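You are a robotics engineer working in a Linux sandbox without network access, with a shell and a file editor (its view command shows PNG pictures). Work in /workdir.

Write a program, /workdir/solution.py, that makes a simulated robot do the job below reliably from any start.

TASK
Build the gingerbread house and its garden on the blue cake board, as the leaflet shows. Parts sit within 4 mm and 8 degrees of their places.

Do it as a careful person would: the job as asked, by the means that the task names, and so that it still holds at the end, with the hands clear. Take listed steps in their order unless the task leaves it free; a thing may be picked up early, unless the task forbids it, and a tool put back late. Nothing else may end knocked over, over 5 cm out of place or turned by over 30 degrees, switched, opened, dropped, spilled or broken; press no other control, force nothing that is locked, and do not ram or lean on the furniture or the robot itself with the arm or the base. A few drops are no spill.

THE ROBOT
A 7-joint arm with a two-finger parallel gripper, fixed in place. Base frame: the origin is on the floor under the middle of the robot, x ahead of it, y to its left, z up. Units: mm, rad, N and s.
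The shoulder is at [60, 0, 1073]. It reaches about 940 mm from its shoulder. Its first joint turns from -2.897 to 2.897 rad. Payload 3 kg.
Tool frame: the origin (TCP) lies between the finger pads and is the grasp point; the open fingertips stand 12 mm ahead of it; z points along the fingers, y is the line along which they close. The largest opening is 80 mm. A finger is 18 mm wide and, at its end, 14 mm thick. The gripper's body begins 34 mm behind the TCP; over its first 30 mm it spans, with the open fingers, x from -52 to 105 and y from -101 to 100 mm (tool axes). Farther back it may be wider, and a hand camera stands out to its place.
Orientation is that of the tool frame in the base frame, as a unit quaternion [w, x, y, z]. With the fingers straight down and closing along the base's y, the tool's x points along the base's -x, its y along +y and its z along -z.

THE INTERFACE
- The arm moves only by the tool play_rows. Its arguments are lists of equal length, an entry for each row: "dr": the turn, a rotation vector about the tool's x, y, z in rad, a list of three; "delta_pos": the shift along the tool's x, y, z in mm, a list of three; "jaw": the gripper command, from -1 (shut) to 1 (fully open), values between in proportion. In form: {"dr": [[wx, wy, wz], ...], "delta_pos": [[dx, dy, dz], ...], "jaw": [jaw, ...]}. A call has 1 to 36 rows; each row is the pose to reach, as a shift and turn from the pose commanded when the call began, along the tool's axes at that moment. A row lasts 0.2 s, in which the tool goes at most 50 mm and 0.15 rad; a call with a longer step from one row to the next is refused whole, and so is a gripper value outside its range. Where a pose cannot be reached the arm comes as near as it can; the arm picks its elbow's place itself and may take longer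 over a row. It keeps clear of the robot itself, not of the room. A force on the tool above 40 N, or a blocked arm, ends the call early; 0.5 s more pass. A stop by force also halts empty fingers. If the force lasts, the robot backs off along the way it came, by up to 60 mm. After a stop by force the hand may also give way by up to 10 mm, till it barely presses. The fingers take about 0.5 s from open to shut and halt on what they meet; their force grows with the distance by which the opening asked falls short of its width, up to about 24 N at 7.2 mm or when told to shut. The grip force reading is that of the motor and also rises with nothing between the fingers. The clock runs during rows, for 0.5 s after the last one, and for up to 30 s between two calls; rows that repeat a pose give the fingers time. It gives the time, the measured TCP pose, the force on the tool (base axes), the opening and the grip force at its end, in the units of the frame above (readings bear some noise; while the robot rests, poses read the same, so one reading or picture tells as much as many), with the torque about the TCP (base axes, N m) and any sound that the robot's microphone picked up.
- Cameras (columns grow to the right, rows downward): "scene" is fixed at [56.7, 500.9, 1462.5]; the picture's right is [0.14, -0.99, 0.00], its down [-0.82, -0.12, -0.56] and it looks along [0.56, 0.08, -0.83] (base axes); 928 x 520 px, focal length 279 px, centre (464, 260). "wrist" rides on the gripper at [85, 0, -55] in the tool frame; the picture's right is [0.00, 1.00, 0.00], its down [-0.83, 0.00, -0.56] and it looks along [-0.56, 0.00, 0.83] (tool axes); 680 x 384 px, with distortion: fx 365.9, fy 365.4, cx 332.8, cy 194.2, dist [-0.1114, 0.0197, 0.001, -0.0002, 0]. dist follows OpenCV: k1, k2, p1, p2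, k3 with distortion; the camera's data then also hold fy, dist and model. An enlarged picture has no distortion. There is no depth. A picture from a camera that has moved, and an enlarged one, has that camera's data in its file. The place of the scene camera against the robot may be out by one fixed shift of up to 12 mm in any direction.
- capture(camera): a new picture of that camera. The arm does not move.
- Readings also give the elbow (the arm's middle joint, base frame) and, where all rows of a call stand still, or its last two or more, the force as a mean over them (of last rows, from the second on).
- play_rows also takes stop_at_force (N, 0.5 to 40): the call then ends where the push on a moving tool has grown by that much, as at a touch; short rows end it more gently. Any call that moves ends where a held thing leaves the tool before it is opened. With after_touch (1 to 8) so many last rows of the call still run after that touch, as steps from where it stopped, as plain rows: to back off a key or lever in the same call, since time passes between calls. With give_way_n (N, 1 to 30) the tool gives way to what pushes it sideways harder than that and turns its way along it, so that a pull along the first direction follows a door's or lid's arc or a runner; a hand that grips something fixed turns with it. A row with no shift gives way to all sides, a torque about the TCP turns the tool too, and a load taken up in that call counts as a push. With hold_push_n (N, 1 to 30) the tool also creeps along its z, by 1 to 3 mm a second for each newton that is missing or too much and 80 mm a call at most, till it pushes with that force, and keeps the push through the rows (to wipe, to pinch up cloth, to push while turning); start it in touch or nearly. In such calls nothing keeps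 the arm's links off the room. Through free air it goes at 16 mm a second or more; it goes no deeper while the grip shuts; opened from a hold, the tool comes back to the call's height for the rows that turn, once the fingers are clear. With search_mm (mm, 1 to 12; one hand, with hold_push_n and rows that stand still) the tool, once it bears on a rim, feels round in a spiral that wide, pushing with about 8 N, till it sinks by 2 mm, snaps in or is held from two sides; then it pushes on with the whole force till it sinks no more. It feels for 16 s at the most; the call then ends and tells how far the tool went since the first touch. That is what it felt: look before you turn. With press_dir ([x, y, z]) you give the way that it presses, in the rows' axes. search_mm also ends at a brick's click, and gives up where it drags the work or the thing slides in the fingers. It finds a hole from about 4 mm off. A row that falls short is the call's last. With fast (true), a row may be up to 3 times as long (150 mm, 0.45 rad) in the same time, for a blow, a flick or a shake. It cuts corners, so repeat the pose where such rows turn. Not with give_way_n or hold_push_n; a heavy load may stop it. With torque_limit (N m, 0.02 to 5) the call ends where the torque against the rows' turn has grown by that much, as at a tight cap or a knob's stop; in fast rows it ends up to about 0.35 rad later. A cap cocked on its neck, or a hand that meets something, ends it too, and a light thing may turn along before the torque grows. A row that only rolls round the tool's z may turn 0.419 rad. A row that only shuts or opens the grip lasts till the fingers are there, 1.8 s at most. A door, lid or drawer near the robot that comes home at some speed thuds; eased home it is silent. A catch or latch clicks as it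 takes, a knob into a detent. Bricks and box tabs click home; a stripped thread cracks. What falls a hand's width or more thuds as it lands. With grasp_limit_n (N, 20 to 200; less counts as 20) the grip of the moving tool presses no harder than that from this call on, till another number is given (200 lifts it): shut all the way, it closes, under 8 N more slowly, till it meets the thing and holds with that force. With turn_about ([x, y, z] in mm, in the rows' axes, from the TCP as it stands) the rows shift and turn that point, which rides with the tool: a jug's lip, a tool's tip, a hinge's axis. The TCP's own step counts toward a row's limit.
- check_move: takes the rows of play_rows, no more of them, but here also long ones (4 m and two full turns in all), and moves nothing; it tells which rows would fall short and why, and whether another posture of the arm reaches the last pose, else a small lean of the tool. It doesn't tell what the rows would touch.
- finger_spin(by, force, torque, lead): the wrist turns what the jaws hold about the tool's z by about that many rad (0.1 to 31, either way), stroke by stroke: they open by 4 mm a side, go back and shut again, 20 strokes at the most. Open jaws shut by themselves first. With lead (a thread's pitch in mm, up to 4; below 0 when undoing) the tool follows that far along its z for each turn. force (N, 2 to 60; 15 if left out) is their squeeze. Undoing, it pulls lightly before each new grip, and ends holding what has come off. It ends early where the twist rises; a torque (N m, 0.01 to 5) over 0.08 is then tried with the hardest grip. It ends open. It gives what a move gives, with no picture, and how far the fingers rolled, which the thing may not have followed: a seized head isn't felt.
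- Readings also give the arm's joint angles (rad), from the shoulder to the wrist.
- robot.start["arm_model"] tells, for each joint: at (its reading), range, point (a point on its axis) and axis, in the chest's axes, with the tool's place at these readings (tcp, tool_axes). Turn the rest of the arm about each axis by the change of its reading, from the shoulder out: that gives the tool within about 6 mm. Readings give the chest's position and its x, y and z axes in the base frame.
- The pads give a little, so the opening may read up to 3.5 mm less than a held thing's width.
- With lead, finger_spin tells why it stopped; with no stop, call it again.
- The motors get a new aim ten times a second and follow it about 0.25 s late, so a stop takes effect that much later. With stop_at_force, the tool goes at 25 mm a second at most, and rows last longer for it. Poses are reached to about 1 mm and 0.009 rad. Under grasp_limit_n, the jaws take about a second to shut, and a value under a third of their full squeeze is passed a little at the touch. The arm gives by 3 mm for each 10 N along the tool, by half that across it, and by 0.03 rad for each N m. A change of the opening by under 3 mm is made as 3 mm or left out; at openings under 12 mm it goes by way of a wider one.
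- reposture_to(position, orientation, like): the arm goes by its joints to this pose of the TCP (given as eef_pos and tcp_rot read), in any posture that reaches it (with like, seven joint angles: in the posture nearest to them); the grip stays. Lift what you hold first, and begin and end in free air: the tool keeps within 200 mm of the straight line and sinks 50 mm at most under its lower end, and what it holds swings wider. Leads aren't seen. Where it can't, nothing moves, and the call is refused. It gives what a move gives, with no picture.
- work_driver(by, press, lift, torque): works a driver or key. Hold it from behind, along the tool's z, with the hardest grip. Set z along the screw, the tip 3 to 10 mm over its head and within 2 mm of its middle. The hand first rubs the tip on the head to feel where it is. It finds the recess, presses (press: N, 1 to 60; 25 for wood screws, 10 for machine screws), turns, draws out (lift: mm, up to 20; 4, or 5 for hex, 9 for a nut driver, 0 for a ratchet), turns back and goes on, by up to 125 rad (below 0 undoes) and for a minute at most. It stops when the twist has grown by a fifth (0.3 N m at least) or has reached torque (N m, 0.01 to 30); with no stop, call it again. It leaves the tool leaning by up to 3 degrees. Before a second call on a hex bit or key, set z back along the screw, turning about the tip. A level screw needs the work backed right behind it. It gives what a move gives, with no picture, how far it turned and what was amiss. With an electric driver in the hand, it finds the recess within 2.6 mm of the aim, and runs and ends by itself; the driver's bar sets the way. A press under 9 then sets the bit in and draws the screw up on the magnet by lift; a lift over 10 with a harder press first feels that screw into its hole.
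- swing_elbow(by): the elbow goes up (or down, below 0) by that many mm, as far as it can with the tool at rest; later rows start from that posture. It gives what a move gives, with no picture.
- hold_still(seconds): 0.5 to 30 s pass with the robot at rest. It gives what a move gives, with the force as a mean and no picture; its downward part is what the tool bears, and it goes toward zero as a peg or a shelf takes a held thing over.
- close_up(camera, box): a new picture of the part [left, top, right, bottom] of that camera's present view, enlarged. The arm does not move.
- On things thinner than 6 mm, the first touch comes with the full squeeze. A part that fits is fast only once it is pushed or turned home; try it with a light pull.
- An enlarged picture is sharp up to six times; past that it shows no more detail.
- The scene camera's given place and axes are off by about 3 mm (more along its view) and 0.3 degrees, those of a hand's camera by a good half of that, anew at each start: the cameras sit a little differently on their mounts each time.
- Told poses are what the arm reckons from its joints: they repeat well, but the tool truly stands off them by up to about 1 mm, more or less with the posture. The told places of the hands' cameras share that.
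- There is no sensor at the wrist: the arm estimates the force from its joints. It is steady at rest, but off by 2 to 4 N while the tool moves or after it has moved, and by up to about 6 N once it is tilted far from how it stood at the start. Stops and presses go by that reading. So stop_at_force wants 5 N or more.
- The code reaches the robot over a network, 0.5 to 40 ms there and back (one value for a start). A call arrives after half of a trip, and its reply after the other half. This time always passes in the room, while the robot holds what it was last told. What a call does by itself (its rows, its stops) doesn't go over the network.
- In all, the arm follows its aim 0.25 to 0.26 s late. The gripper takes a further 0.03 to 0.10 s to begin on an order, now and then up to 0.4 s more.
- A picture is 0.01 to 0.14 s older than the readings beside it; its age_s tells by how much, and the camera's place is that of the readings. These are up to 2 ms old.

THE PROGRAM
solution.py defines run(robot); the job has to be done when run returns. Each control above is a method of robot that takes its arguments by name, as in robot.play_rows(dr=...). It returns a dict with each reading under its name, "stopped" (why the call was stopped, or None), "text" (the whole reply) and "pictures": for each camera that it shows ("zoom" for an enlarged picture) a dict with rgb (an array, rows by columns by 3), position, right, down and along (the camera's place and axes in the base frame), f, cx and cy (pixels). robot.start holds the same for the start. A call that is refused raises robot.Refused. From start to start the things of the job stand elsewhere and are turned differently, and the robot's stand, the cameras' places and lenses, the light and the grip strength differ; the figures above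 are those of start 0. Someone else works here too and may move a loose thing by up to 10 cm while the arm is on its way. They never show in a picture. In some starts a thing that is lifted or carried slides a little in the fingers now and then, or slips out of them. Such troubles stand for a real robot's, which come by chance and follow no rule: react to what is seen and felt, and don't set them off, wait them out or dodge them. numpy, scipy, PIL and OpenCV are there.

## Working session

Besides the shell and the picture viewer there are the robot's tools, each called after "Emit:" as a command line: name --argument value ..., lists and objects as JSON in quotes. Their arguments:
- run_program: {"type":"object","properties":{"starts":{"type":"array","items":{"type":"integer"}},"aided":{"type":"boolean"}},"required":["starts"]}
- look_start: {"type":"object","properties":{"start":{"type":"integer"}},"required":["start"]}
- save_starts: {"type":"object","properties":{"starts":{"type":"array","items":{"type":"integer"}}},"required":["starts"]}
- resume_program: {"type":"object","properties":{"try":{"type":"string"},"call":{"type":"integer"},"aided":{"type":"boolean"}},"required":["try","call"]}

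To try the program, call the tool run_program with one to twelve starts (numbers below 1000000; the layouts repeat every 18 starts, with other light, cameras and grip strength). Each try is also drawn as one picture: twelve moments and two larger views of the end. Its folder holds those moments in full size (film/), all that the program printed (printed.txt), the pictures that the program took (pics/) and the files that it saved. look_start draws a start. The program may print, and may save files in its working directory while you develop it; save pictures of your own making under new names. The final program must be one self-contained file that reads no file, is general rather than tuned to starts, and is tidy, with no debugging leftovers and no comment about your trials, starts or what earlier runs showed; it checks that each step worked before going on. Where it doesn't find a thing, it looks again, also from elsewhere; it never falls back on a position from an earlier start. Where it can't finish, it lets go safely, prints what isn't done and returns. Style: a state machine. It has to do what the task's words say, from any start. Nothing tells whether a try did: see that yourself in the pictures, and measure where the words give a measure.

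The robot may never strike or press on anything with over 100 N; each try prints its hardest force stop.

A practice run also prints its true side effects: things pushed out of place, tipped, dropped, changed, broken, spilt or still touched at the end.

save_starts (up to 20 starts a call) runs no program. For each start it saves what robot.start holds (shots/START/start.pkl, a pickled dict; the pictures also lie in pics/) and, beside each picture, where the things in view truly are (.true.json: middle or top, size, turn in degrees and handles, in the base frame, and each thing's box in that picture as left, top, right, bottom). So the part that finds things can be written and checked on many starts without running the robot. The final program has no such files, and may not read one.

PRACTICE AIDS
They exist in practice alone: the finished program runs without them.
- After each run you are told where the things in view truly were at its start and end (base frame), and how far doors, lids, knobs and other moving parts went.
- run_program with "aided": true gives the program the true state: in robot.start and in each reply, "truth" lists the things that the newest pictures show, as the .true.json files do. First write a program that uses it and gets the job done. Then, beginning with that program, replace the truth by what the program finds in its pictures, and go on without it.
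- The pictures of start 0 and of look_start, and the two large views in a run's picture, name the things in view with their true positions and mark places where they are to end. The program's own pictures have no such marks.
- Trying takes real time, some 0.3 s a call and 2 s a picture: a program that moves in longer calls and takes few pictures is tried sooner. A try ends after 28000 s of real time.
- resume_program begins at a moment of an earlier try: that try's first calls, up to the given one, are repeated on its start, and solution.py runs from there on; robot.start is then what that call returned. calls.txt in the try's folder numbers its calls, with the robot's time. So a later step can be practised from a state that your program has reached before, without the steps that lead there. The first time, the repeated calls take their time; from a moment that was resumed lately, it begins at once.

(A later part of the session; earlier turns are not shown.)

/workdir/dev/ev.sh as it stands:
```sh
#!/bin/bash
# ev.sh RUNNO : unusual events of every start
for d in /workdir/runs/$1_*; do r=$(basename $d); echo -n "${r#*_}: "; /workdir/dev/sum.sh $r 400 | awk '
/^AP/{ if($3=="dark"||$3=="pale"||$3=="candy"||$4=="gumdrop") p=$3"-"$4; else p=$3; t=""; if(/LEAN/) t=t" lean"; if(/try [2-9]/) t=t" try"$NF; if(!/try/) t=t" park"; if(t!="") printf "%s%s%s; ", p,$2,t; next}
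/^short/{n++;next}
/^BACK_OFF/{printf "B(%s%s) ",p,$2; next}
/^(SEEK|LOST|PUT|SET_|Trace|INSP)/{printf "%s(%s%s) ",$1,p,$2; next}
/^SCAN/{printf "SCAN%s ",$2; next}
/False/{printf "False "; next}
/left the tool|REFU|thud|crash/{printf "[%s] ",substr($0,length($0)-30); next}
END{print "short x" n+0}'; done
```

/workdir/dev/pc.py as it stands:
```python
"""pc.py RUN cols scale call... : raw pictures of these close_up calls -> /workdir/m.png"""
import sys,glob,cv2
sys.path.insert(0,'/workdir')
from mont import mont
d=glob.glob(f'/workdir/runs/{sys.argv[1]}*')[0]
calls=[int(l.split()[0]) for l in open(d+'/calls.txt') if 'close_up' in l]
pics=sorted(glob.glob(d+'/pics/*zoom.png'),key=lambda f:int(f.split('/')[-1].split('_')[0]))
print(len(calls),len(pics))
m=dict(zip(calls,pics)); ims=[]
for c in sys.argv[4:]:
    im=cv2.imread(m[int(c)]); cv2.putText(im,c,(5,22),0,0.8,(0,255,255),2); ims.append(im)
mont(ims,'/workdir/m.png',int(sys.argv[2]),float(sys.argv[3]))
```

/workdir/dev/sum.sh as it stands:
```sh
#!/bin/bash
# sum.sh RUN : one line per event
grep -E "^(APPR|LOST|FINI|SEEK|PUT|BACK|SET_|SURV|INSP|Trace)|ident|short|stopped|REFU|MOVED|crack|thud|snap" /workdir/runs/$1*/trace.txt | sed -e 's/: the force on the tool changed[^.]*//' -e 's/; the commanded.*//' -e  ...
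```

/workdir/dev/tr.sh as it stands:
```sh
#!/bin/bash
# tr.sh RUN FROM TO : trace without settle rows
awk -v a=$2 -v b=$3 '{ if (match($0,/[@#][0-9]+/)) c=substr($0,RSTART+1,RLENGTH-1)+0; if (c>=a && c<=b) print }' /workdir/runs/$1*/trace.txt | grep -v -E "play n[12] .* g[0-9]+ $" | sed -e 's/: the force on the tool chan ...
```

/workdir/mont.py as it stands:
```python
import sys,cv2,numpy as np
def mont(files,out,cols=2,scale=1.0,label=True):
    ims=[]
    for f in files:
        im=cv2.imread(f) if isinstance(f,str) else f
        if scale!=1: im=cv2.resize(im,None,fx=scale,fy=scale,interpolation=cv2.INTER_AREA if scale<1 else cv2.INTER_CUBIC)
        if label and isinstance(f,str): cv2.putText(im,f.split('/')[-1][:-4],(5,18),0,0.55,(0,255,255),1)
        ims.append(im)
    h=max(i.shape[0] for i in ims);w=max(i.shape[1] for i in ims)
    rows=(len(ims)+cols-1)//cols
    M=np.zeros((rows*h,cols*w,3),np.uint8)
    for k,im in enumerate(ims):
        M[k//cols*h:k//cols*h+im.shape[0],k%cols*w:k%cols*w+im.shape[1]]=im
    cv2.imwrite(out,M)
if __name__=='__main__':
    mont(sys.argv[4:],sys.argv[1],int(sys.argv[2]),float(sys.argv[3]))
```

```bash
cd /workdir; dev/ev.sh 052; dev/sum.sh 052_start303 | cut -c1-170 | tail -60
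```

```text
start301: B(gable@78) B(gable@92) B(gable@100) B(gable@107) B(fence@691) short x0
start303: gable@61 lean; SEEK(wall@178) False False False False False short x0
start310: [8: the held thing left the tool] LOST(candy-stick@783) SEEK(candy-stick@785) SEEK(candy-stick@847) candy-stick@866 park; candy-stick@901 try3; short x3
SURVEY @21 
AP @28 gable [1.2 0 78.7|37.4 0 176.1] open 21/21 try 1
ident gable [54,55,59,60] [0.9,0.9,0.9,0.9] [-0.3 -0.2 0.2|-0.2 0.1 0.3] 
AP @61 gable [1.2 0 78.7|37.4 0 176.1] LEAN12 open 57/21 try 1
ident gable [90,91,95,96] [0.91,0.91,0.91,0.91] [-0.2 -0.3 0|-0.2 0 -0.2] 
AP @97 wall [0 0 45.0|0 0 180.0] open 21/21 try 1
ident wall [131,132,136,137] [0.88,0.88,0.88,0.88] [-0.3 0.3 -0.1|-0.2 0 0] 
AP @138 wall [0 0 45.0|0 0 180.0] open 21/21 try 1
held wall [157] as 0.86 best 0.95 MOVED [-0.1 -0.4 0.2|-0.1 -0.6 -0.1] 
ident wall [172,173,177,178] [0.81,0.81,0.81,0.81] [-0.3 0.3 -0.2|0.2 0 -0.1] 
SEEK @178 
ident door [194,201] [0.6,0.64,0.62,0.71] at[188.8 561.0 750.0|0 -0.1 -46.2] 
ident door [214] False [0,0,0,0] at[0 0 -5000.0|0 0 0] 
ident door [229,232,235] [0.11,0.14,0.17,0.62] at[188.3 560.9 749.8|-0.1 0 -47.4] 
ident door [248] False [0,0,0,0] at[0 0 -5000.0|0 0 0] 
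ident door [263,266,269] [0.09,0.11,0.11,0.88] at[188.2 560.0 749.8|0 -0.1 -46.8] 
ident door [277] False [0,0,0,0] at[0 0 -5000.0|0 0 0] 
ident door [292,295,298] [0.07,0.1,0.09,0.59] at[189.8 559.4 794.3|-68.2 -164.7 5.2] 
ident door [311] False [0,0,0,0] at[0 0 -5000.0|0 0 0] 
ident door [326,329,332] [0.07,0.14,0.16,0.65] at[186.8 560.1 750.2|-2.4 1.0 -49.5] 
ident door [340] False [0,0,0,0] at[0 0 -5000.0|0 0 0] 
FINISH @352 
```

```bash
cd /workdir; python3 dev/pc.py 051_start303 4 0.6 58 60 65 70 71 76 77 81 84 88 91 94 100 104 110 113
```

```text
206 206
```

View /workdir/m.png

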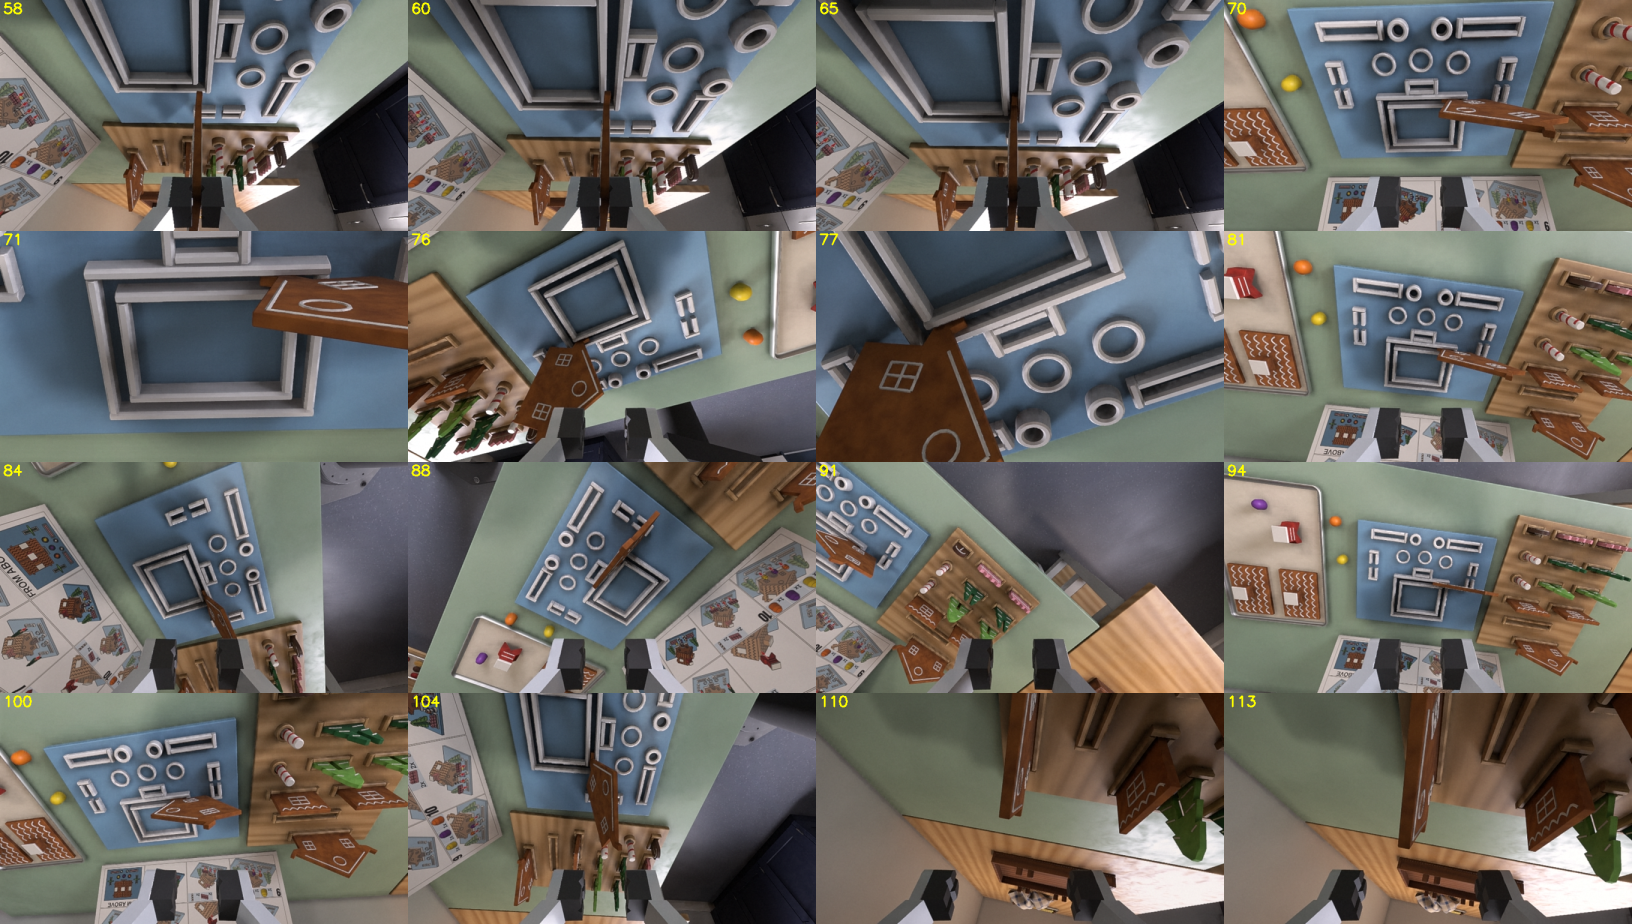

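```bash
cd /workdir; sed -n 28,72p runs/051_start303/calls.txt | tr '\n' ';'; python3 dev/pc.py 051_start303 3 0.8 32 35 45 47 52 58 60 65 76; dev/tr.sh 052_start303 28 55 | grep -v short | cut -c1-150
```

```text
28 71.6 s check_move;29 73.1 s play_rows;30 73.1 s check_move;31 77.9 s play_rows;32 77.9 s close_up;33 77.9 s close_up;34 79.3 s play_rows;35 79.4 s close_up;36 80.3 s play_rows;37 81.2 s play_rows;38 85.2 s play_rows;39 86.5 s play_rows;40 87.8 s play_rows;41 89.6 s play_rows;42 91.2 s play_rows;43 91.3 s check_move;44 94.8 s play_rows;45 94.9 s close_up;46 97.8 s play_rows;47 97.8 s close_up;48 99.7 s play_rows;49 100.6 s play_rows;50 101.5 s play_rows;51 103.1 s play_rows;52 103.1 s close_up;53 105.6 s play_rows;54 106.5 s play_rows;55 108.2 s play_rows;56 109.2 s play_rows;57 110.9 s play_rows;58 110.9 s close_up;59 113.5 s play_rows;60 113.5 s close_up;61 115.6 s play_rows;62 116.5 s play_rows;63 117.5 s play_rows;64 120.8 s play_rows;65 120.8 s close_up;66 123.0 s play_rows;67 126.3 s play_rows;68 126.4 s check_move;69 132.3 s play_rows;70 132.3 s close_up;71 132.4 s close_up;72 132.5 s check_move;206 206
APPROACH @28 t45 real93 gable grip [1.2 0 78.7|37.4 0 176.1] open 21/21 try 1
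   #29 play n3 d[0,0,0] f[-1.4,-1.4,0.1] w20.7 g0 
   #31 play n21 d[-245.6,-209.2,134.8] f[-2.1,-1.4,1.5] w20.7 g0 
  fit rack [32,33] 0.74 [1.1 -0.2 1.1|-0.1 0 0.2]
  fit gable [32,33] 0.99 [0 0.1 0|-0.1 0 -0.1] err[1.3,-0.9,1.2] 0 t0
GRASP @33 t69 real100 
  fit gable [35] 0.97 [0.2 0.1 0|0 0 0.1] err[1.5,-1.0,1.2] 0 t0
   #36 play n17 d[20.1,-0.1,45.0] f[-1.2,-1.5,1.7] w20.7 g0 
   #38 play n3 d[0,0,0] f[-1.6,-0.9,0.3] w9.5 g0 
   #39 play n3 d[0,0,0] f[-1.4,-1.7,2.2] w5.1 g17 
LIFT @39 t78 real111 
   #40 play n6 d[-6.5,0,-14.6] f[-0.2,-0.1,0] w5.1 g18 
   #41 play n5 d[-10.1,0,-22.9] f[-1.9,0.4,-0.2] w5.1 g17 
CARRY @41 t82 real119 
   #43 play n15 d[250.1,61.4,-110.5] f[-0.9,-0.8,0.5] w5.1 g18 
  held gable [44] as 0.92 best 0.93   err[1.2,-1.4,0.7] 0 t0
  fit board [44] 0.74 [0.7 -0.4 -0.3|0 0 0.2] err[0.5,-0.8,0.4] -0 t0
INSERT @44 t85 real128 
   #45 play n6 d[8.9,0,20.1] f[-1.9,-0.7,0.8] w5.1 g17 
  held gable [46] as 0.95 best 0.97   err[1.0,-1.2,0.5] 0 t0
  fit board [46] 0.71 [0.2 0.4 0|0 0 -0.1] err[1.0,-0.7,0.6] -1 t0
   #48 play n12 d[6.7,0,15.2] f[-1.5,-0.4,6.1] w5.1 g17 
  held gable [49] as 0.91 best 0.92   err[1.1,-0.8,1.3] -0 t0
  fit board [49] 0.73 [-0.1 -0.2 0.2|0 0 0] err[0.8,-0.8,0.8] -1 t0
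RELEASE @49 t92 real144 gable off [-0.1 0.3 0.6|-0.1 0.4 0.2]
   #50 play n3 d[0,0,0] f[-1.1,0.3,1.6] w21.1 g0 
   #51 play n14 d[-21.7,0.1,-48.7] f[-1.6,0.3,0] w21.1 g0 
CHECK @51 t97 real153 gable off [0 0 0|0 0 0]
   #53 play n27 d[-25.1,45.1,-50.0] f[-1.3,0.5,0.9] w21.1 g0 
```

View /workdir/m.png

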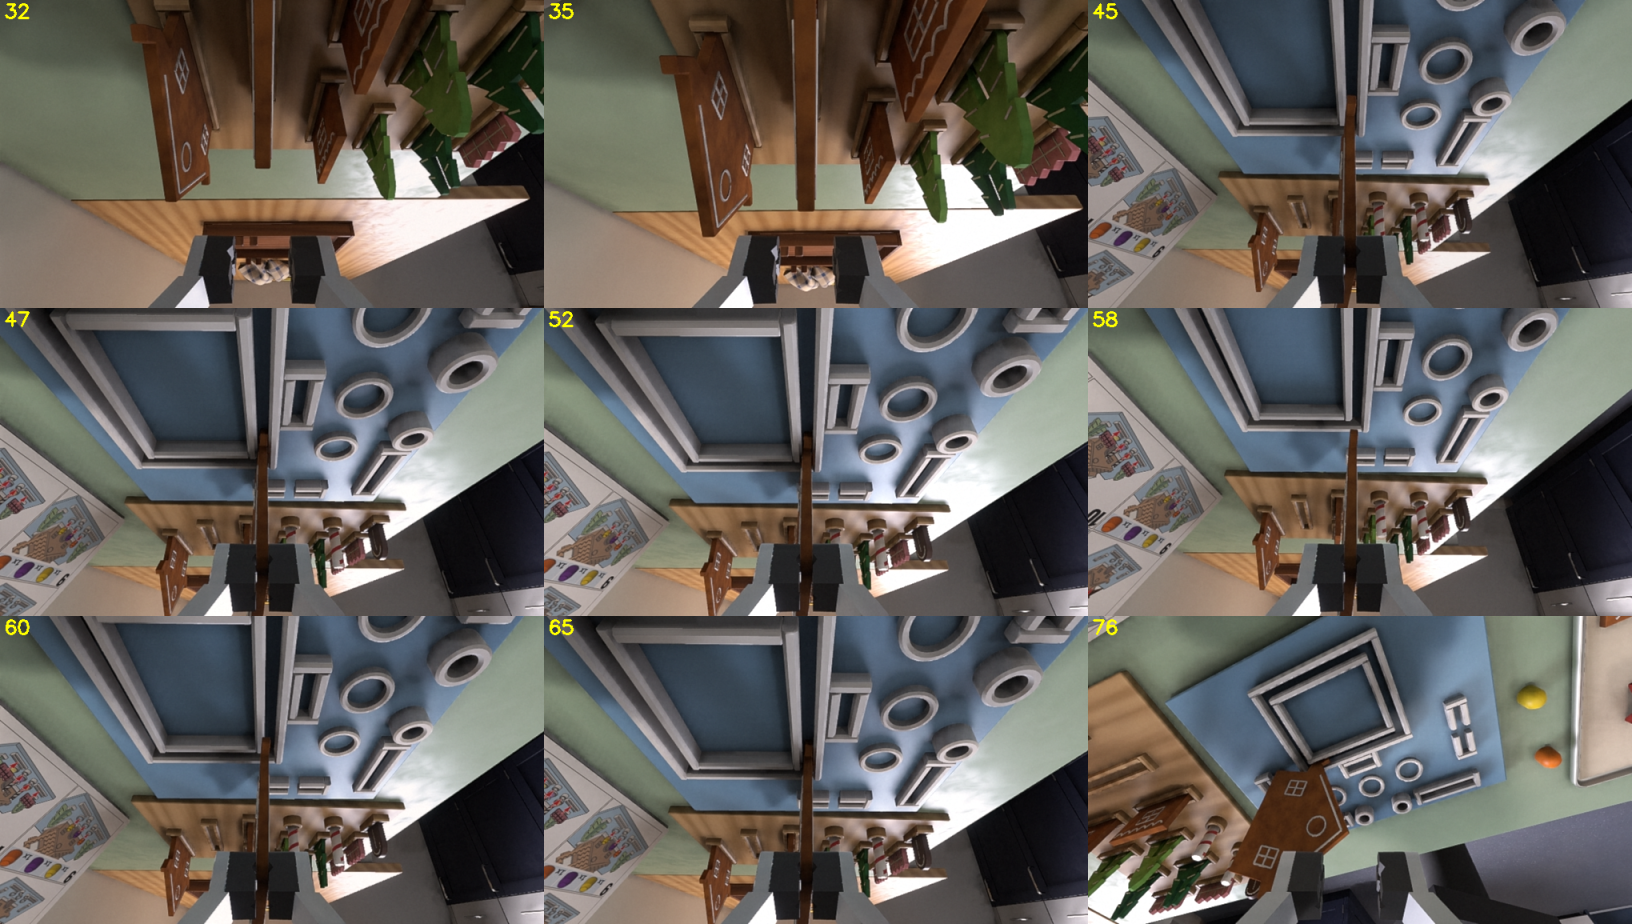

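```bash
cd /workdir; sed -n 503,527p runs/051_start303/calls.txt | tr '\n' ';'; echo; sed -n 358,383p runs/051_start310/calls.txt | tr '\n' ';'; python3 dev/pc.py 051_start303 3 0.8 508 509 511 512 523 526; cp m.png m0.png; python3 dev/pc.py 051_start310 3 0.8 338 341 363 364 366 367 379 382 386; cp m.png m1.png
```

```text
503 971.7 s check_move;504 972.9 s play_rows;505 972.9 s check_move;506 977.2 s play_rows;507 981.6 s play_rows;508 981.6 s close_up;509 981.6 s close_up;510 983.1 s play_rows;511 983.2 s close_up;512 983.2 s close_up;513 986.7 s play_rows;514 988.0 s play_rows;515 989.2 s play_rows;516 990.3 s play_rows;517 991.6 s play_rows;518 992.9 s play_rows;519 994.3 s play_rows;520 996.6 s play_rows;521 996.6 s check_move;522 999.5 s play_rows;523 999.6 s close_up;524 999.6 s check_move;525 1003.8 s play_rows;526 1003.8 s close_up;527 1003.8 s check_move;
358 586.5 s check_move;359 587.6 s play_rows;360 587.6 s check_move;361 592.5 s play_rows;362 593.6 s swing_elbow;363 593.6 s close_up;364 593.6 s close_up;365 595.3 s play_rows;366 595.3 s close_up;367 595.3 s close_up;368 598.8 s play_rows;369 599.7 s play_rows;370 600.6 s play_rows;371 601.5 s play_rows;372 602.4 s play_rows;373 603.7 s play_rows;374 605.0 s play_rows;375 606.4 s play_rows;376 608.9 s play_rows;377 608.9 s check_move;378 612.6 s play_rows;379 612.6 s close_up;380 612.6 s check_move;381 616.8 s play_rows;382 616.8 s close_up;383 616.8 s check_move;206 206
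163 163
```

View /workdir/m0.png

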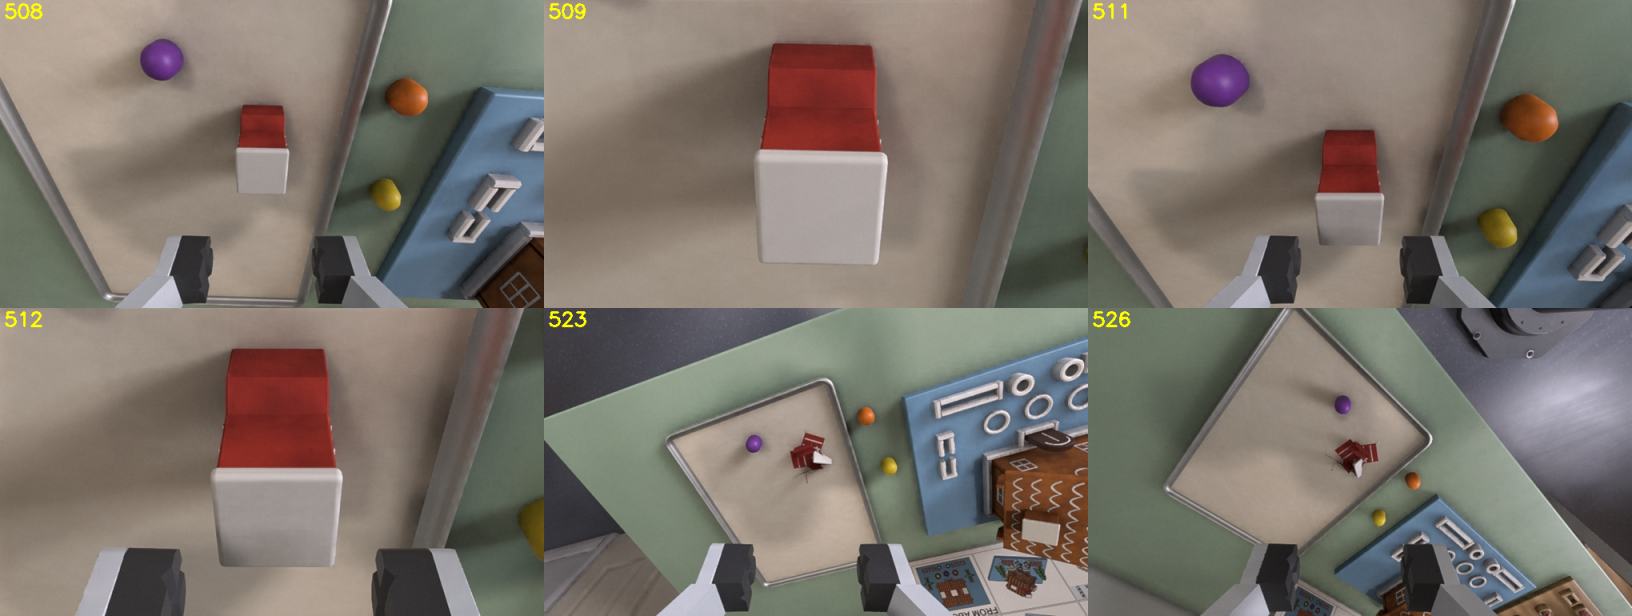

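View /workdir/m1.png

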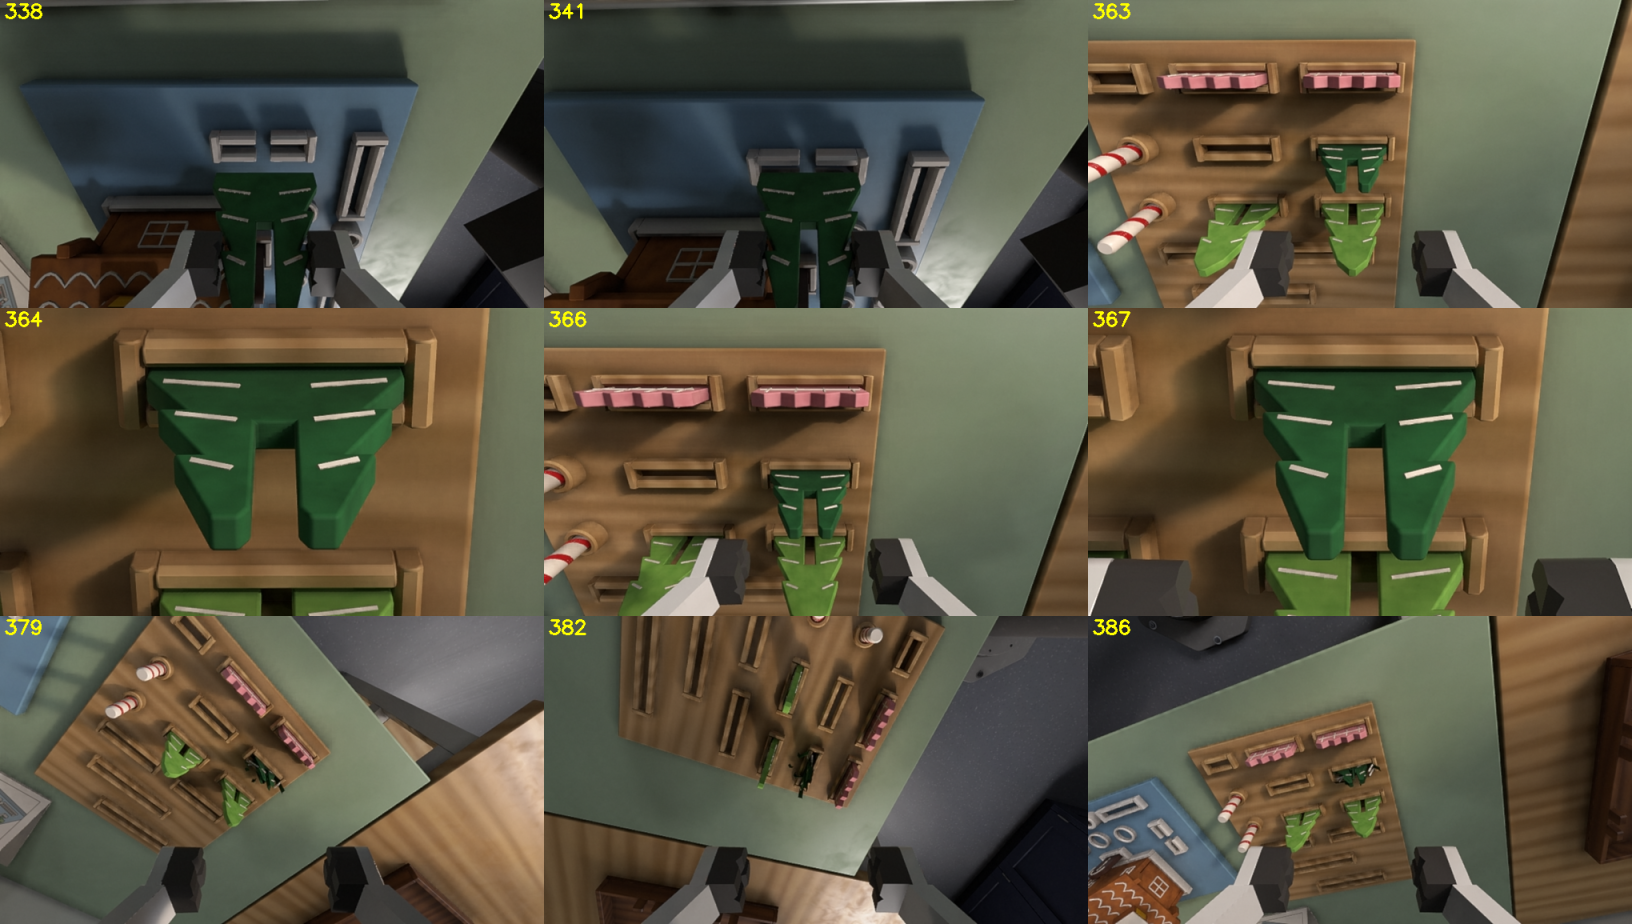

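```bash
cd /workdir; cat dev/gf.py; python3 dev/gf.py 042 043 044 047 052 | cut -c1-400
```

```text
"""grip readings per kind"""
import glob,re,sys,collections,numpy as np
D=collections.defaultdict(list)
for d in sorted(sum([glob.glob(f'/workdir/runs/{r}_start*') for r in sys.argv[1:]],[])):
    L=open(d+'/trace.txt').read().splitlines(); name=None
    for i,l in enumerate(L):
        m=re.match(r'APPROACH @\d+ t\d+ real\d+ (.*?) grip (\[.*?\])(.*)',l)
        if m: name,grip=m[1],m[2]+m[3][:8]
        if l.startswith('LIFT'):
            a,b=[re.search(r' w([\d.]+) g(\d+)',x) for x in L[i-2:i]]
            if a and b: D[name.replace('orange ','').replace('purple ','').replace('yellow ','').replace('dark ','').replace('pale ','')].append((float(a[1]),float(b[1]),int(b[2]),grip,d[-12:]))
        if 'crash' in l: print(d[-12:],name,grip,l)
for k,v in D.items():
    g=np.array([x[2] for x in v]); w=np.array([x[1] for x in v])
    print(k,len(v),'force pct 0,5,50,95,100',np.percentile(g,[0,5,50,95,100]),'width',np.percentile(w,[0,5,50,95,100]))
044_start232 yellow gumdrop [-0.7 1.7 20.4|-21.8 -32.6 -65.0] open 34    #865 play n2 d[2.4, 0.6, 3.8] f[0.8, -2.4, 2.6] w33.3 g0 stopped in row 2: the force on the tool passed its limit at 40 N (the readings are from afcrash
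047_start239 fence [0.0 0.0 30.0|0.0 0.0 90.0] open 74    #720 play n9 d[0.0, 0.0, 12.1] f[-0.9, 1.1, 1.1] w59.4 g0 crash
gable 103 force pct 0,5,50,95,100 [10. 12. 18. 26. 36.] width [5.1  5.41 6.1  6.6  6.7 ]
wall 102 force pct 0,5,50,95,100 [ 9.   11.   17.   25.95 29.  ] width [4.5   4.905 6.1   6.695 6.8  ]
door 49 force pct 0,5,50,95,100 [ 9. 10. 14. 18. 21.] width [28.8 29.  29.2 29.4 29.5]
roof 103 force pct 0,5,50,95,100 [ 8.  9. 13. 17. 19.] width [27.3  27.41 27.9  28.4  28.6 ]
chimney 49 force pct 0,5,50,95,100 [4.  4.  6.  8.6 9. ] width [25.9  25.9  26.   29.96 30.  ]
tree 196 force pct 0,5,50,95,100 [ 4.  6.  9. 14. 16.] width [32.8   32.9   33.2   33.425 33.7  ]
gumdrop 162 force pct 0,5,50,95,100 [ 6.  6.  9. 13. 15.] width [16.8 17.  17.3 17.6 17.9]
fence 96 force pct 0,5,50,95,100 [1. 1. 2. 3. 4.] width [59.8 59.8 60.  60.1 60.1]
candy stick 99 force pct 0,5,50,95,100 [ 7.   8.9 14.  18.  20. ] width [ 9.6 11.5 11.8 12.  12.2]
```

```bash
cd /workdir; grep -n "APPROACH" runs/052_start310/trace.txt | grep -E "tree|chimney" | cut -c1-140; grep -A14 "APPROACH.*dark tree" runs/052_start310/trace.txt | grep -v short | cut -c1-140;  grep -n -B1 -A16 "def chimney_shape\|def dark_tree_shape" src/b_shapes.py
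```

```text
323:APPROACH @287 t465 real851 chimney grip [0.0 0.0 33.5|0.0 0.0 180.0] open 40/40 try 1
367:APPROACH @326 t522 real960 dark tree grip [0.0 0.0 54.0|0.0 0.0 -90.0] open 48/48 try 1
406:APPROACH @363 t572 real1054 dark tree grip [0.0 0.6 53.9|-9.4 9.4 89.6] open 48/48 try 1
446:APPROACH @403 t627 real1151 pale tree grip [-0.0 1.1 53.8|-17.3 -17.3 -88.8] open 48/42 try 1
512:APPROACH @453 t706 real1279 pale tree grip [-0.0 -1.1 53.8|17.3 -17.3 88.8] open 48/42 try 1
APPROACH @326 t522 real960 dark tree grip [0.0 0.0 54.0|0.0 0.0 -90.0] open 48/48 try 1
   #327 play n3 d[0.0, 0.0, 0.0] f[1.0, -1.0, -0.3] w47.9 g0 
   #329 play n18 d[-254.0, -262.1, 136.6] f[3.5, 0.3, -0.2] w47.9 g0 
  fit rack [330, 331] 0.60 [-0.2 1.6 0.5|-0.0 -0.0 0.0]
  fit dark tree [330, 331] 0.63 [0.1 0.2 -0.0|0.2 -0.0 0.1] err[1.3, -0.2, 0.5] 0 t0
GRASP @331 t529 real968 
   #332 play n3 d[2.1, -0.4, 30.9] f[2.2, -1.0, -0.9] w47.9 g0 
  fit dark tree [333, 334] 0.60 [-0.1 -0.1 0.0|0.1 -0.0 -0.0] err[1.1, -0.3, 0.5] 0 t0
   #335 play n13 d[0.2, -0.0, 39.0] f[1.6, -0.8, 0.6] w47.9 g0 
   #336 play n3 d[0.0, 0.0, 0.0] f[1.6, -0.8, 0.6] w36.0 g0 
   #337 play n3 d[0.0, 0.0, 0.0] f[1.7, -0.8, 0.7] w33.0 g8 
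LIFT @337 t537 real979 
   #338 play n6 d[0.0, 0.0, -16.0] f[2.2, -0.7, -0.8] w33.0 g8 
   #339 play n5 d[0.1, 0.1, -25.0] f[1.7, 0.2, -1.8] w33.0 g8 
CARRY @339 t540 real986 
--
APPROACH @363 t572 real1054 dark tree grip [0.0 0.6 53.9|-9.4 9.4 89.6] open 48/48 try 1
   #364 play n3 d[0.0, 0.0, 0.0] f[1.1, -1.3, 0.0] w46.9 g0 
   #366 play n22 d[443.2, 180.4, 49.4] f[2.2, -1.6, -0.3] w46.9 g0 
   #367 swin n0 d[0] f[2.3, -1.9, -0.5] w46.9 g0 
  fit rack [368, 369] 0.81 [0.3 -1.6 0.7|0.0 0.0 0.0]
  fit dark tree [368, 369] 0.90 [0.1 -0.2 -0.1|0.0 -0.0 -0.1] err[-0.0, -1.7, 0.7] -0 t0
GRASP @369 t582 real1064 
   #370 play n3 d[-4.5, -0.4, 30.3] f[1.9, -0.5, -0.5] w46.9 g0 
  fit dark tree [371, 372] 0.89 [0.2 0.1 -0.1|-0.2 -0.0 0.0] err[0.2, -1.8, 0.6] -0 t0
   #373 play n14 d[-8.0, -0.0, 38.2] f[2.0, -0.6, 0.1] w46.9 g0 
   #374 play n2 d[-0.2, -0.3, -0.3] f[2.0, -0.8, 0.1] w46.9 g0 
   #375 play n3 d[0.0, 0.0, 0.0] f[1.7, -1.2, -0.5] w36.0 g0 
   #376 play n3 d[0.0, 0.0, 0.0] f[1.8, -0.8, -0.4] w33.2 g9 
LIFT @376 t591 real1076 
   #377 play n6 d[3.4, 0.0, -15.6] f[1.9, -1.8, -0.5] w33.2 g8 
67-
68:def chimney_shape():
69-    leg = [(0, 15), (20.8, 0), (20.8, 16.3), (13.75, 21.6), (0, 21.6)]
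70-    solids = [slab(outline, -12.8, 12.8, RED)
71-              for outline in (leg, mirrored(leg), symmetric([(13.75, 21.6), (13.75, 43)]))]
72-    return Shape(solids + [block(-15, 15, -13.9, 13.9, 43, 45.3, WHITE)],
73-                 piping([[(-11, z), (11, z)] for z in (27, 34)], 13))
74-
75-
76-def tree_shape(whole, halves, material):
77-    """A slotted tree, from the outlines of its whole tiers and of the right halves of its slit ones."""
78-    outlines = [symmetric(half) for half in whole] + halves + [mirrored(half) for half in halves]
79-    strokes = [[(side * 7.2, z), (side * x, z - 3)] for side in (-1, 1)
80-               for x, z in ((22, 16.6), (18, 33.5), (14, 53))]
81-    return Shape([slab(outline, -3, 3, material) for outline in outlines], piping(strokes, 2.8))
82-
83-
84:def dark_tree_shape():
85-    return tree_shape([[(26, 0), (26, 10.8), (16.75, 28.3)], [(21.7, 28.3), (19, 34.1)]],
86-                      [[(3.7, 34.1), (19, 34.1), (12, 48.5), (3.7, 48.5)],
87-                       [(3.7, 48.5), (16.75, 48.5), (9.35, 70), (3.7, 70)]], DARK_GREEN)
88-
89-
90-def pale_tree_shape():
91-    return tree_shape([[(18.4, 36), (12, 48.5)], [(16.75, 48.5), (9.35, 70), (2.2, 78)]],
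92-                      [[(3.7, 0), (26, 0), (26, 10.8), (16.75, 28.3), (3.7, 28.3)],
93-                       [(3.7, 28.3), (21.7, 28.3), (18.4, 36), (3.7, 36)]], PALE_GREEN)
94-
95-
96-def gumdrop_shape(material):
97-    return Shape(lathed([(10, 0), (10, 13), (8.3, 17.8), (4.5, 21.1)], material))
98-
99-
100-def fence_shape():
```

```bash
cd /workdir; cat > solution.py <<'EOF'
import numpy as np
def show(tag,r): print(tag,r['eef_pos'],r['tcp_rot'],'f',r['force'],'w',r['width'],'g',r['grasp_force'],r.get('stopped'),r.get('heard',''))
def run(robot):
    s=robot.start; show('start',s)
    def jaws(w):
        r=robot.play_rows(dr=[[0,0,0]]*3,delta_pos=[[0,0,0]]*3,jaw=[w/40-1]*3); show('jaws %.1f'%w,r); return r['width']
    def truth(word):
        r=robot.close_up(camera='wrist',box=[0,0,680,384])
        for t in r.get('truth',[]):
            if word in str(t): print({k:v for k,v in t.items() if k!='box'})
    if s['width']>44:
        truth('dark'); jaws(36.5); truth('dark'); jaws(31); truth('dark')
    else:
        truth('chimney'); jaws(30.3); felt=max(jaws(26.3),26); jaws(35); jaws(felt+3); truth('chimney'); jaws(felt-1.7); truth('chimney')
EOF
```

```text
(no output)
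```

Emit:
resume_program --try "051_start310" --call 372 --aided true

```text
start 310: the program ran to its end; ended at 605 s after 5 calls; force stops 0; side effects: house tree low0 broken; picture: runs/053_start310/film.png
truly, at the start (base frame, mm): cake board middle [397.0, 374.0, 754.0], turned -44.0 degrees; gingerbread gable middle [260.0, 662.0, 802.0], turned -49.0 degrees; gingerbread wall middle [170.0, 685.0, 779.0], turned -49.0 degrees; gingerbread roof middle [647.0, 283.0, 757.0], turned -43.0 degrees; dark tree biscuit middle [74.0, 634.0, 785.0], turned -49.0 degrees; pale tree biscuit middle [114.0, 668.0, 789.0], turned -49.0 degrees; fence wafer middle [34.0, 599.0, 767.0], turned -49.0 degrees; candy stick middle [185.0, 507.0, 778.0], turned -49.0 degrees; gingerbread gable middle [274.0, 727.0, 802.0], turned -49.0 degrees; gingerbread wall middle [244.0, 600.0, 779.0], turned -49.0 degrees; gingerbread roof middle [727.0, 208.0, 757.0], turned -43.0 degrees; dark tree biscuit middle [133.0, 566.0, 785.0], turned -49.0 degrees; pale tree biscuit middle [173.0, 600.0, 789.0], turned -49.0 degrees; fence wafer middle [93.0, 531.0, 767.0], turned -49.0 degrees; candy stick middle [225.0, 541.0, 778.0], turned -49.0 degrees; chocolate door middle [144.0, 472.0, 773.0], turned -49.0 degrees
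truly, at the end (base frame, mm): cake board middle [397.0, 374.0, 754.0], turned -44.0 degrees; gingerbread gable middle [453.0, 433.0, 806.0], turned -44.0 degrees; gingerbread wall middle [388.0, 438.0, 783.0], turned -134.0 degrees; gingerbread roof middle [394.0, 432.0, 843.0], turned 136.0 degrees; dark tree biscuit middle [-10607.0, -1061.0, -59965.0], turned -49.0 degrees; pale tree biscuit middle [115.0, 668.0, 789.0], turned -49.0 degrees; fence wafer middle [35.0, 599.0, 767.0], turned -49.0 degrees; candy stick middle [185.0, 507.0, 778.0], turned -49.0 degrees; gingerbread gable middle [395.0, 373.0, 806.0], turned -44.0 degrees; gingerbread wall middle [462.0, 367.0, 783.0], turned -134.0 degrees; gingerbread roof middle [455.0, 374.0, 843.0], turned -44.0 degrees; dark tree biscuit middle [456.0, 282.0, 789.0], turned -134.0 degrees; pale tree biscuit middle [174.0, 600.0, 789.0], turned -49.0 degrees; fence wafer middle [94.0, 531.0, 767.0], turned -49.0 degrees; candy stick middle [225.0, 541.0, 778.0], turned -49.0 degrees; biscuit chimney middle [425.0, 403.0, 877.0], turned 136.0 degrees
start [75.4, 633.0, 804.6] [-0.1, -0.347, 0.932, -0.037] f [1.0, -1.4, -0.4] w 47.9 g 0.0 None 
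{'name': 'dark tree biscuit', 'centre': [74.0, 634.0, 785.0], 'size': [52.0, 6.0, 70.0], 'yaw': -49.0, 'tilt': 0, 'foot_top_z': [750.0, 820.0]}
{'name': 'dark tree biscuit', 'centre': [456.0, 282.0, 789.0], 'size': [52.0, 6.0, 70.0], 'yaw': -134.0, 'tilt': 0, 'foot_top_z': [754.0, 824.0]}
jaws 36.5 [75.4, 633.0, 804.6] [-0.1, -0.347, 0.932, -0.037] f [0.9, -1.5, -0.4] w 36.0 g 0.0 None 
{'name': 'dark tree biscuit', 'centre': [74.0, 634.0, 785.0], 'size': [52.0, 6.0, 70.0], 'yaw': -49.0, 'tilt': 0, 'foot_top_z': [750.0, 820.0]}
{'name': 'dark tree biscuit', 'centre': [456.0, 282.0, 789.0], 'size': [52.0, 6.0, 70.0], 'yaw': -134.0, 'tilt': 0, 'foot_top_z': [754.0, 824.0]}
jaws 31.0 [75.4, 632.9, 804.6] [-0.1, -0.347, 0.932, -0.037] f [1.1, -1.9, -0.7] w 30.9 g 0.2 None crash
{'name': 'dark tree biscuit', 'centre': [-10607.0, -1061.0, -59965.0], 'size': [52.0, 6.0, 70.0], 'yaw': -49.0, 'tilt': 0, 'foot_top_z': [-60000.0, -59930.0]}
{'name': 'dark tree biscuit', 'centre': [456.0, 282.0, 789.0], 'size': [52.0, 6.0, 70.0], 'yaw': -134.0, 'tilt': 0, 'foot_top_z': [754.0, 824.0]}
```

Emit:
resume_program --try "051_start303" --call 513 --aided true

```text
start 303: the program ran to its end; ended at 993 s after 8 calls; force stops 0; side effects: house gable0 broken; house chimney broken; bit~0/7 is still touched; picture: runs/054_start303/film.png
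truly, at the start (base frame, mm): cake board middle [440.0, 515.0, 754.0], turned -43.0 degrees; gingerbread gable middle [295.0, 756.0, 802.0], turned -47.0 degrees; gingerbread wall middle [205.0, 775.0, 779.0], turned -47.0 degrees; gingerbread roof middle [691.0, 378.0, 757.0], turned -43.0 degrees; dark tree biscuit middle [111.0, 719.0, 785.0], turned -47.0 degrees; pale tree biscuit middle [150.0, 756.0, 789.0], turned -47.0 degrees; fence wafer middle [73.0, 683.0, 767.0], turned -47.0 degrees; candy stick middle [227.0, 597.0, 778.0], turned -47.0 degrees; gingerbread gable middle [306.0, 821.0, 802.0], turned -47.0 degrees; gingerbread wall middle [282.0, 693.0, 779.0], turned -47.0 degrees; gingerbread roof middle [771.0, 303.0, 757.0], turned -43.0 degrees; dark tree biscuit middle [173.0, 654.0, 785.0], turned -47.0 degrees; pale tree biscuit middle [211.0, 690.0, 789.0], turned -47.0 degrees; fence wafer middle [135.0, 617.0, 767.0], turned -47.0 degrees; candy stick middle [265.0, 634.0, 778.0], turned -47.0 degrees; chocolate door middle [188.0, 561.0, 773.0], turned -47.0 degrees
truly, at the end (base frame, mm): cake board middle [442.0, 517.0, 754.0], turned -44.0 degrees; gingerbread gable middle [441.0, 515.0, 806.0], turned -44.0 degrees; gingerbread roof middle [500.0, 517.0, 843.0], turned -44.0 degrees; dark tree biscuit middle [111.0, 719.0, 785.0], turned -47.0 degrees; pale tree biscuit middle [150.0, 756.0, 789.0], turned -47.0 degrees; fence wafer middle [72.0, 683.0, 767.0], turned -47.0 degrees; candy stick middle [226.0, 597.0, 778.0], turned -47.0 degrees; gingerbread gable middle [499.0, 576.0, 806.0], turned -44.0 degrees; gingerbread roof middle [440.0, 575.0, 843.0], turned 136.0 degrees; dark tree biscuit middle [173.0, 654.0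, 785.0], turned -47.0 degrees; pale tree biscuit middle [211.0, 690.0, 789.0], turned -47.0 degrees; fence wafer middle [134.0, 617.0, 767.0], turned -47.0 degrees; candy stick middle [265.0, 634.0, 778.0], turned -47.0 degrees; chocolate door middle [427.0, 502.0, 777.0], turned 136.0 degrees; biscuit chimney middle [-17642.0, 6117.0, -59977.0], turned 49.0 degrees; gumdrop middle [507.0, 307.0, 751.0], turned 19.0 degrees
start [593.0, 271.3, 778.2] [-0.002, -0.413, 0.911, -0.001] f [-1.0, -0.6, 1.4] w 39.4 g 0.0 None 
jaws 30.3 [593.0, 271.2, 778.2] [0.0, -0.413, 0.911, 0.003] f [-0.6, -1.1, 1.1] w 30.3 g 0.0 None 
jaws 26.3 [593.0, 271.1, 778.2] [0.0, -0.413, 0.911, 0.003] f [-0.8, -1.1, 1.1] w 26.2 g 0.0 None 
jaws 35.0 [593.0, 271.1, 778.2] [0.0, -0.413, 0.911, 0.003] f [-1.0, -0.9, 1.2] w 35.4 g 0.1 None 
jaws 29.2 [593.0, 271.1, 778.2] [0.0, -0.413, 0.911, 0.003] f [-0.8, -1.2, 1.2] w 29.2 g 0.0 None 
jaws 24.5 [593.0, 271.1, 778.1] [0.0, -0.413, 0.911, 0.003] f [-1.1, 0.2, 0.8] w 24.1 g 0.0 None crash
```

```bash
cd /workdir; dev/tr.sh 052_start303 172 216 | cut -c1-220 | head -50
```

```text
   #175 play n18 d[-45.1,8.9,-0.1] f[0.3,-0.5,0.2] w20.7 g0 
   #176 play n17 d[2.6,41.5,-0.1] f[-0.2,-0.5,1.0] w20.7 g0 
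  fit board [172,173,177,178] 0.78 [0.2 -0.1 0.3|0 0 -0.2] err[0.2,-0.5,1.0] -1 t0
  ident wall [172,173,177,178] True [0.81,0.81,0.81,0.81] [-0.3 0.3 -0.2|0.2 0 -0.1]  err[0.4,-0.5,0.2] 0 t0
CHOOSE @178 t290 real530 
SEEK @178 t290 real531 
   #182 play n18 d[10.5,-92.8,-149.9] f[-1.4,-0.4,-0.5] w20.7 g0 
   #183 play n17 d[105.6,-52.4,47.6] f[-0.7,0.1,1.8] w20.7 g0 
   #187 play n6 d[0,0.3,0.1] f[-0.6,0.3,1.9] w20.7 g0 
   #191 play n6 d[0.1,0,0] f[-0.7,0.2,1.9] w20.7 g0 
   #193 play n22 d[-151.3,18.0,13.6] f[-0.9,-0.4,1.5] w20.7 g0 
   #198 play n20 d[-7.2,106.2,-16.0] f[-0.7,-0.7,2.1] w20.7 g0 
   #200 play n18 d[-62.6,44.9,31.1] f[-0.6,-0.9,1.3] w20.7 g0 
  fit rack [194,201] 0.72 [-0.7 0.9 -0.2|0 0 -0.1]
  ident door [194,201] True [0.6,0.64,0.62,0.71] at[188.8 561.0 750.0|0 -0.1 -46.2]  err[0.7,0,0.4] 1 t0
EXAMINE @201 t320 real574 
   #205 play n20 d[16.3,-9.0,-30.7] f[-0.2,0.9,0.8] w20.7 g0 
   #209 play n6 d[-0.1,0.1,0.3] f[-0.4,1.4,0.6] w20.7 g0 
   #211 play n23 d[28.4,10.0,142.6] f[-1.4,0.7,1.5] w20.7 g0 
   #212 swin n0 d[0] f[-1.5,0.9,1.5] w20.7 g0 
```

```bash
cd /workdir; cat > dev/ex19.py <<'EOF'
import numpy as np
def run(robot):
    s=robot.start; W=33.5 if s['width']>44 else 26
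    def jaws(w):
        r=robot.play_rows(dr=[[0,0,0]]*3,delta_pos=[[0,0,0]]*3,jaw=[w/40-1]*3); return r
    for gap,sq,n in PLAN[W]:
        out=[]
        for i in range(n):
            jaws(W+9); a=jaws(W+gap); b=jaws(W-sq)
            out.append('%.1f>%.1f/%.0f'%(a['width'],b['width'],b['grasp_force']))
            if 'crash' in b['text'] or 'crash' in a['text']: print(gap,sq,*out,'BROKE'); return
        print(gap,sq,*out)
PLAN={26:[(1.2,1.8,8),(0.2,2.8,5),(2.2,1.8,5),(3.2,1.8,8),(3.2,2.8,4),(0.2,3.8,4),(3.2,3.8,4)],
      33.5:[(0.5,2.5,8),(1.5,1.5,5),(1.5,2.5,5),(2.5,2.5,8),(0.5,3.5,4),(2.5,3.5,4),(2.5,4.5,4)]}
EOF
cp dev/ex19.py solution.py
```

```text
(no output)
```

Emit:
resume_program --try "051_start303" --call 513 --aided true

```text
start 303: the program ran to its end; ended at 1128 s after 114 calls; force stops 1, the hardest at 40 N; side effects: house gable0 broken; house chimney broken; picture: runs/055_start303/film.png
truly, at the start (base frame, mm): cake board middle [440.0, 515.0, 754.0], turned -43.0 degrees; gingerbread gable middle [295.0, 756.0, 802.0], turned -47.0 degrees; gingerbread wall middle [205.0, 775.0, 779.0], turned -47.0 degrees; gingerbread roof middle [691.0, 378.0, 757.0], turned -43.0 degrees; dark tree biscuit middle [111.0, 719.0, 785.0], turned -47.0 degrees; pale tree biscuit middle [150.0, 756.0, 789.0], turned -47.0 degrees; fence wafer middle [73.0, 683.0, 767.0], turned -47.0 degrees; candy stick middle [227.0, 597.0, 778.0], turned -47.0 degrees; gingerbread gable middle [306.0, 821.0, 802.0], turned -47.0 degrees; gingerbread wall middle [282.0, 693.0, 779.0], turned -47.0 degrees; gingerbread roof middle [771.0, 303.0, 757.0], turned -43.0 degrees; dark tree biscuit middle [173.0, 654.0, 785.0], turned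 -47.0 degrees; pale tree biscuit middle [211.0, 690.0, 789.0], turned -47.0 degrees; fence wafer middle [135.0, 617.0, 767.0], turned -47.0 degrees; candy stick middle [265.0, 634.0, 778.0], turned -47.0 degrees; chocolate door middle [188.0, 561.0, 773.0], turned -47.0 degrees
truly, at the end (base frame, mm): cake board middle [442.0, 517.0, 754.0], turned -44.0 degrees; gingerbread gable middle [441.0, 515.0, 806.0], turned -44.0 degrees; gingerbread roof middle [500.0, 517.0, 843.0], turned -44.0 degrees; dark tree biscuit middle [111.0, 719.0, 785.0], turned -47.0 degrees; pale tree biscuit middle [150.0, 756.0, 789.0], turned -47.0 degrees; fence wafer middle [72.0, 683.0, 767.0], turned -47.0 degrees; candy stick middle [226.0, 597.0, 778.0], turned -47.0 degrees; gingerbread gable middle [499.0, 576.0, 806.0], turned -44.0 degrees; gingerbread roof middle [440.0, 575.0, 843.0], turned 136.0 degrees; dark tree biscuit middle [173.0, 654.0, 785.0], turned -47.0 degrees; pale tree biscuit middle [211.0, 690.0, 789.0], turned -47.0 degrees; fence wafer middle [134.0, 617.0, 767.0], turned -47.0 degrees; candy stick middle [265.0, 634.0, 778.0], turned -47.0 degrees; chocolate door middle [427.0, 502.0, 777.0], turned 136.0 degrees; biscuit chimney middle [-17642.0, 6117.0, -59977.0], turned 48.0 degrees; gumdrop middle [507.0, 307.0, 751.0], turned 19.0 degrees
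1.2 1.8 27.2>25.8/11 26.9>25.8/8 26.9>26.2/8 27.2>24.1/0 27.2>24.1/0 27.2>24.1/0 27.2>24.1/0 27.2>24.1/0
0.2 2.8 26.2>23.1/0 26.2>23.1/0 26.2>23.1/0 26.2>23.1/0 26.2>23.1/0
2.2 1.8 28.2>24.1/0 28.2>24.1/0 28.2>24.1/0 28.2>24.1/0 28.2>24.1/0
3.2 1.8 29.2>24.1/0 29.2>24.1/0 29.2>24.1/0 29.2>24.1/0 29.2>24.1/0 29.2>24.1/0 29.2>24.1/0 29.2>24.1/0
3.2 2.8 29.2>23.1/0 29.2>23.1/0 29.2>23.1/0 29.2>23.1/0
0.2 3.8 26.2>22.1/0 26.2>22.1/0 26.2>22.1/0 26.2>22.1/0
3.2 3.8 29.2>22.1/0 29.2>22.1/0 29.2>22.1/0 29.2>22.1/0
```

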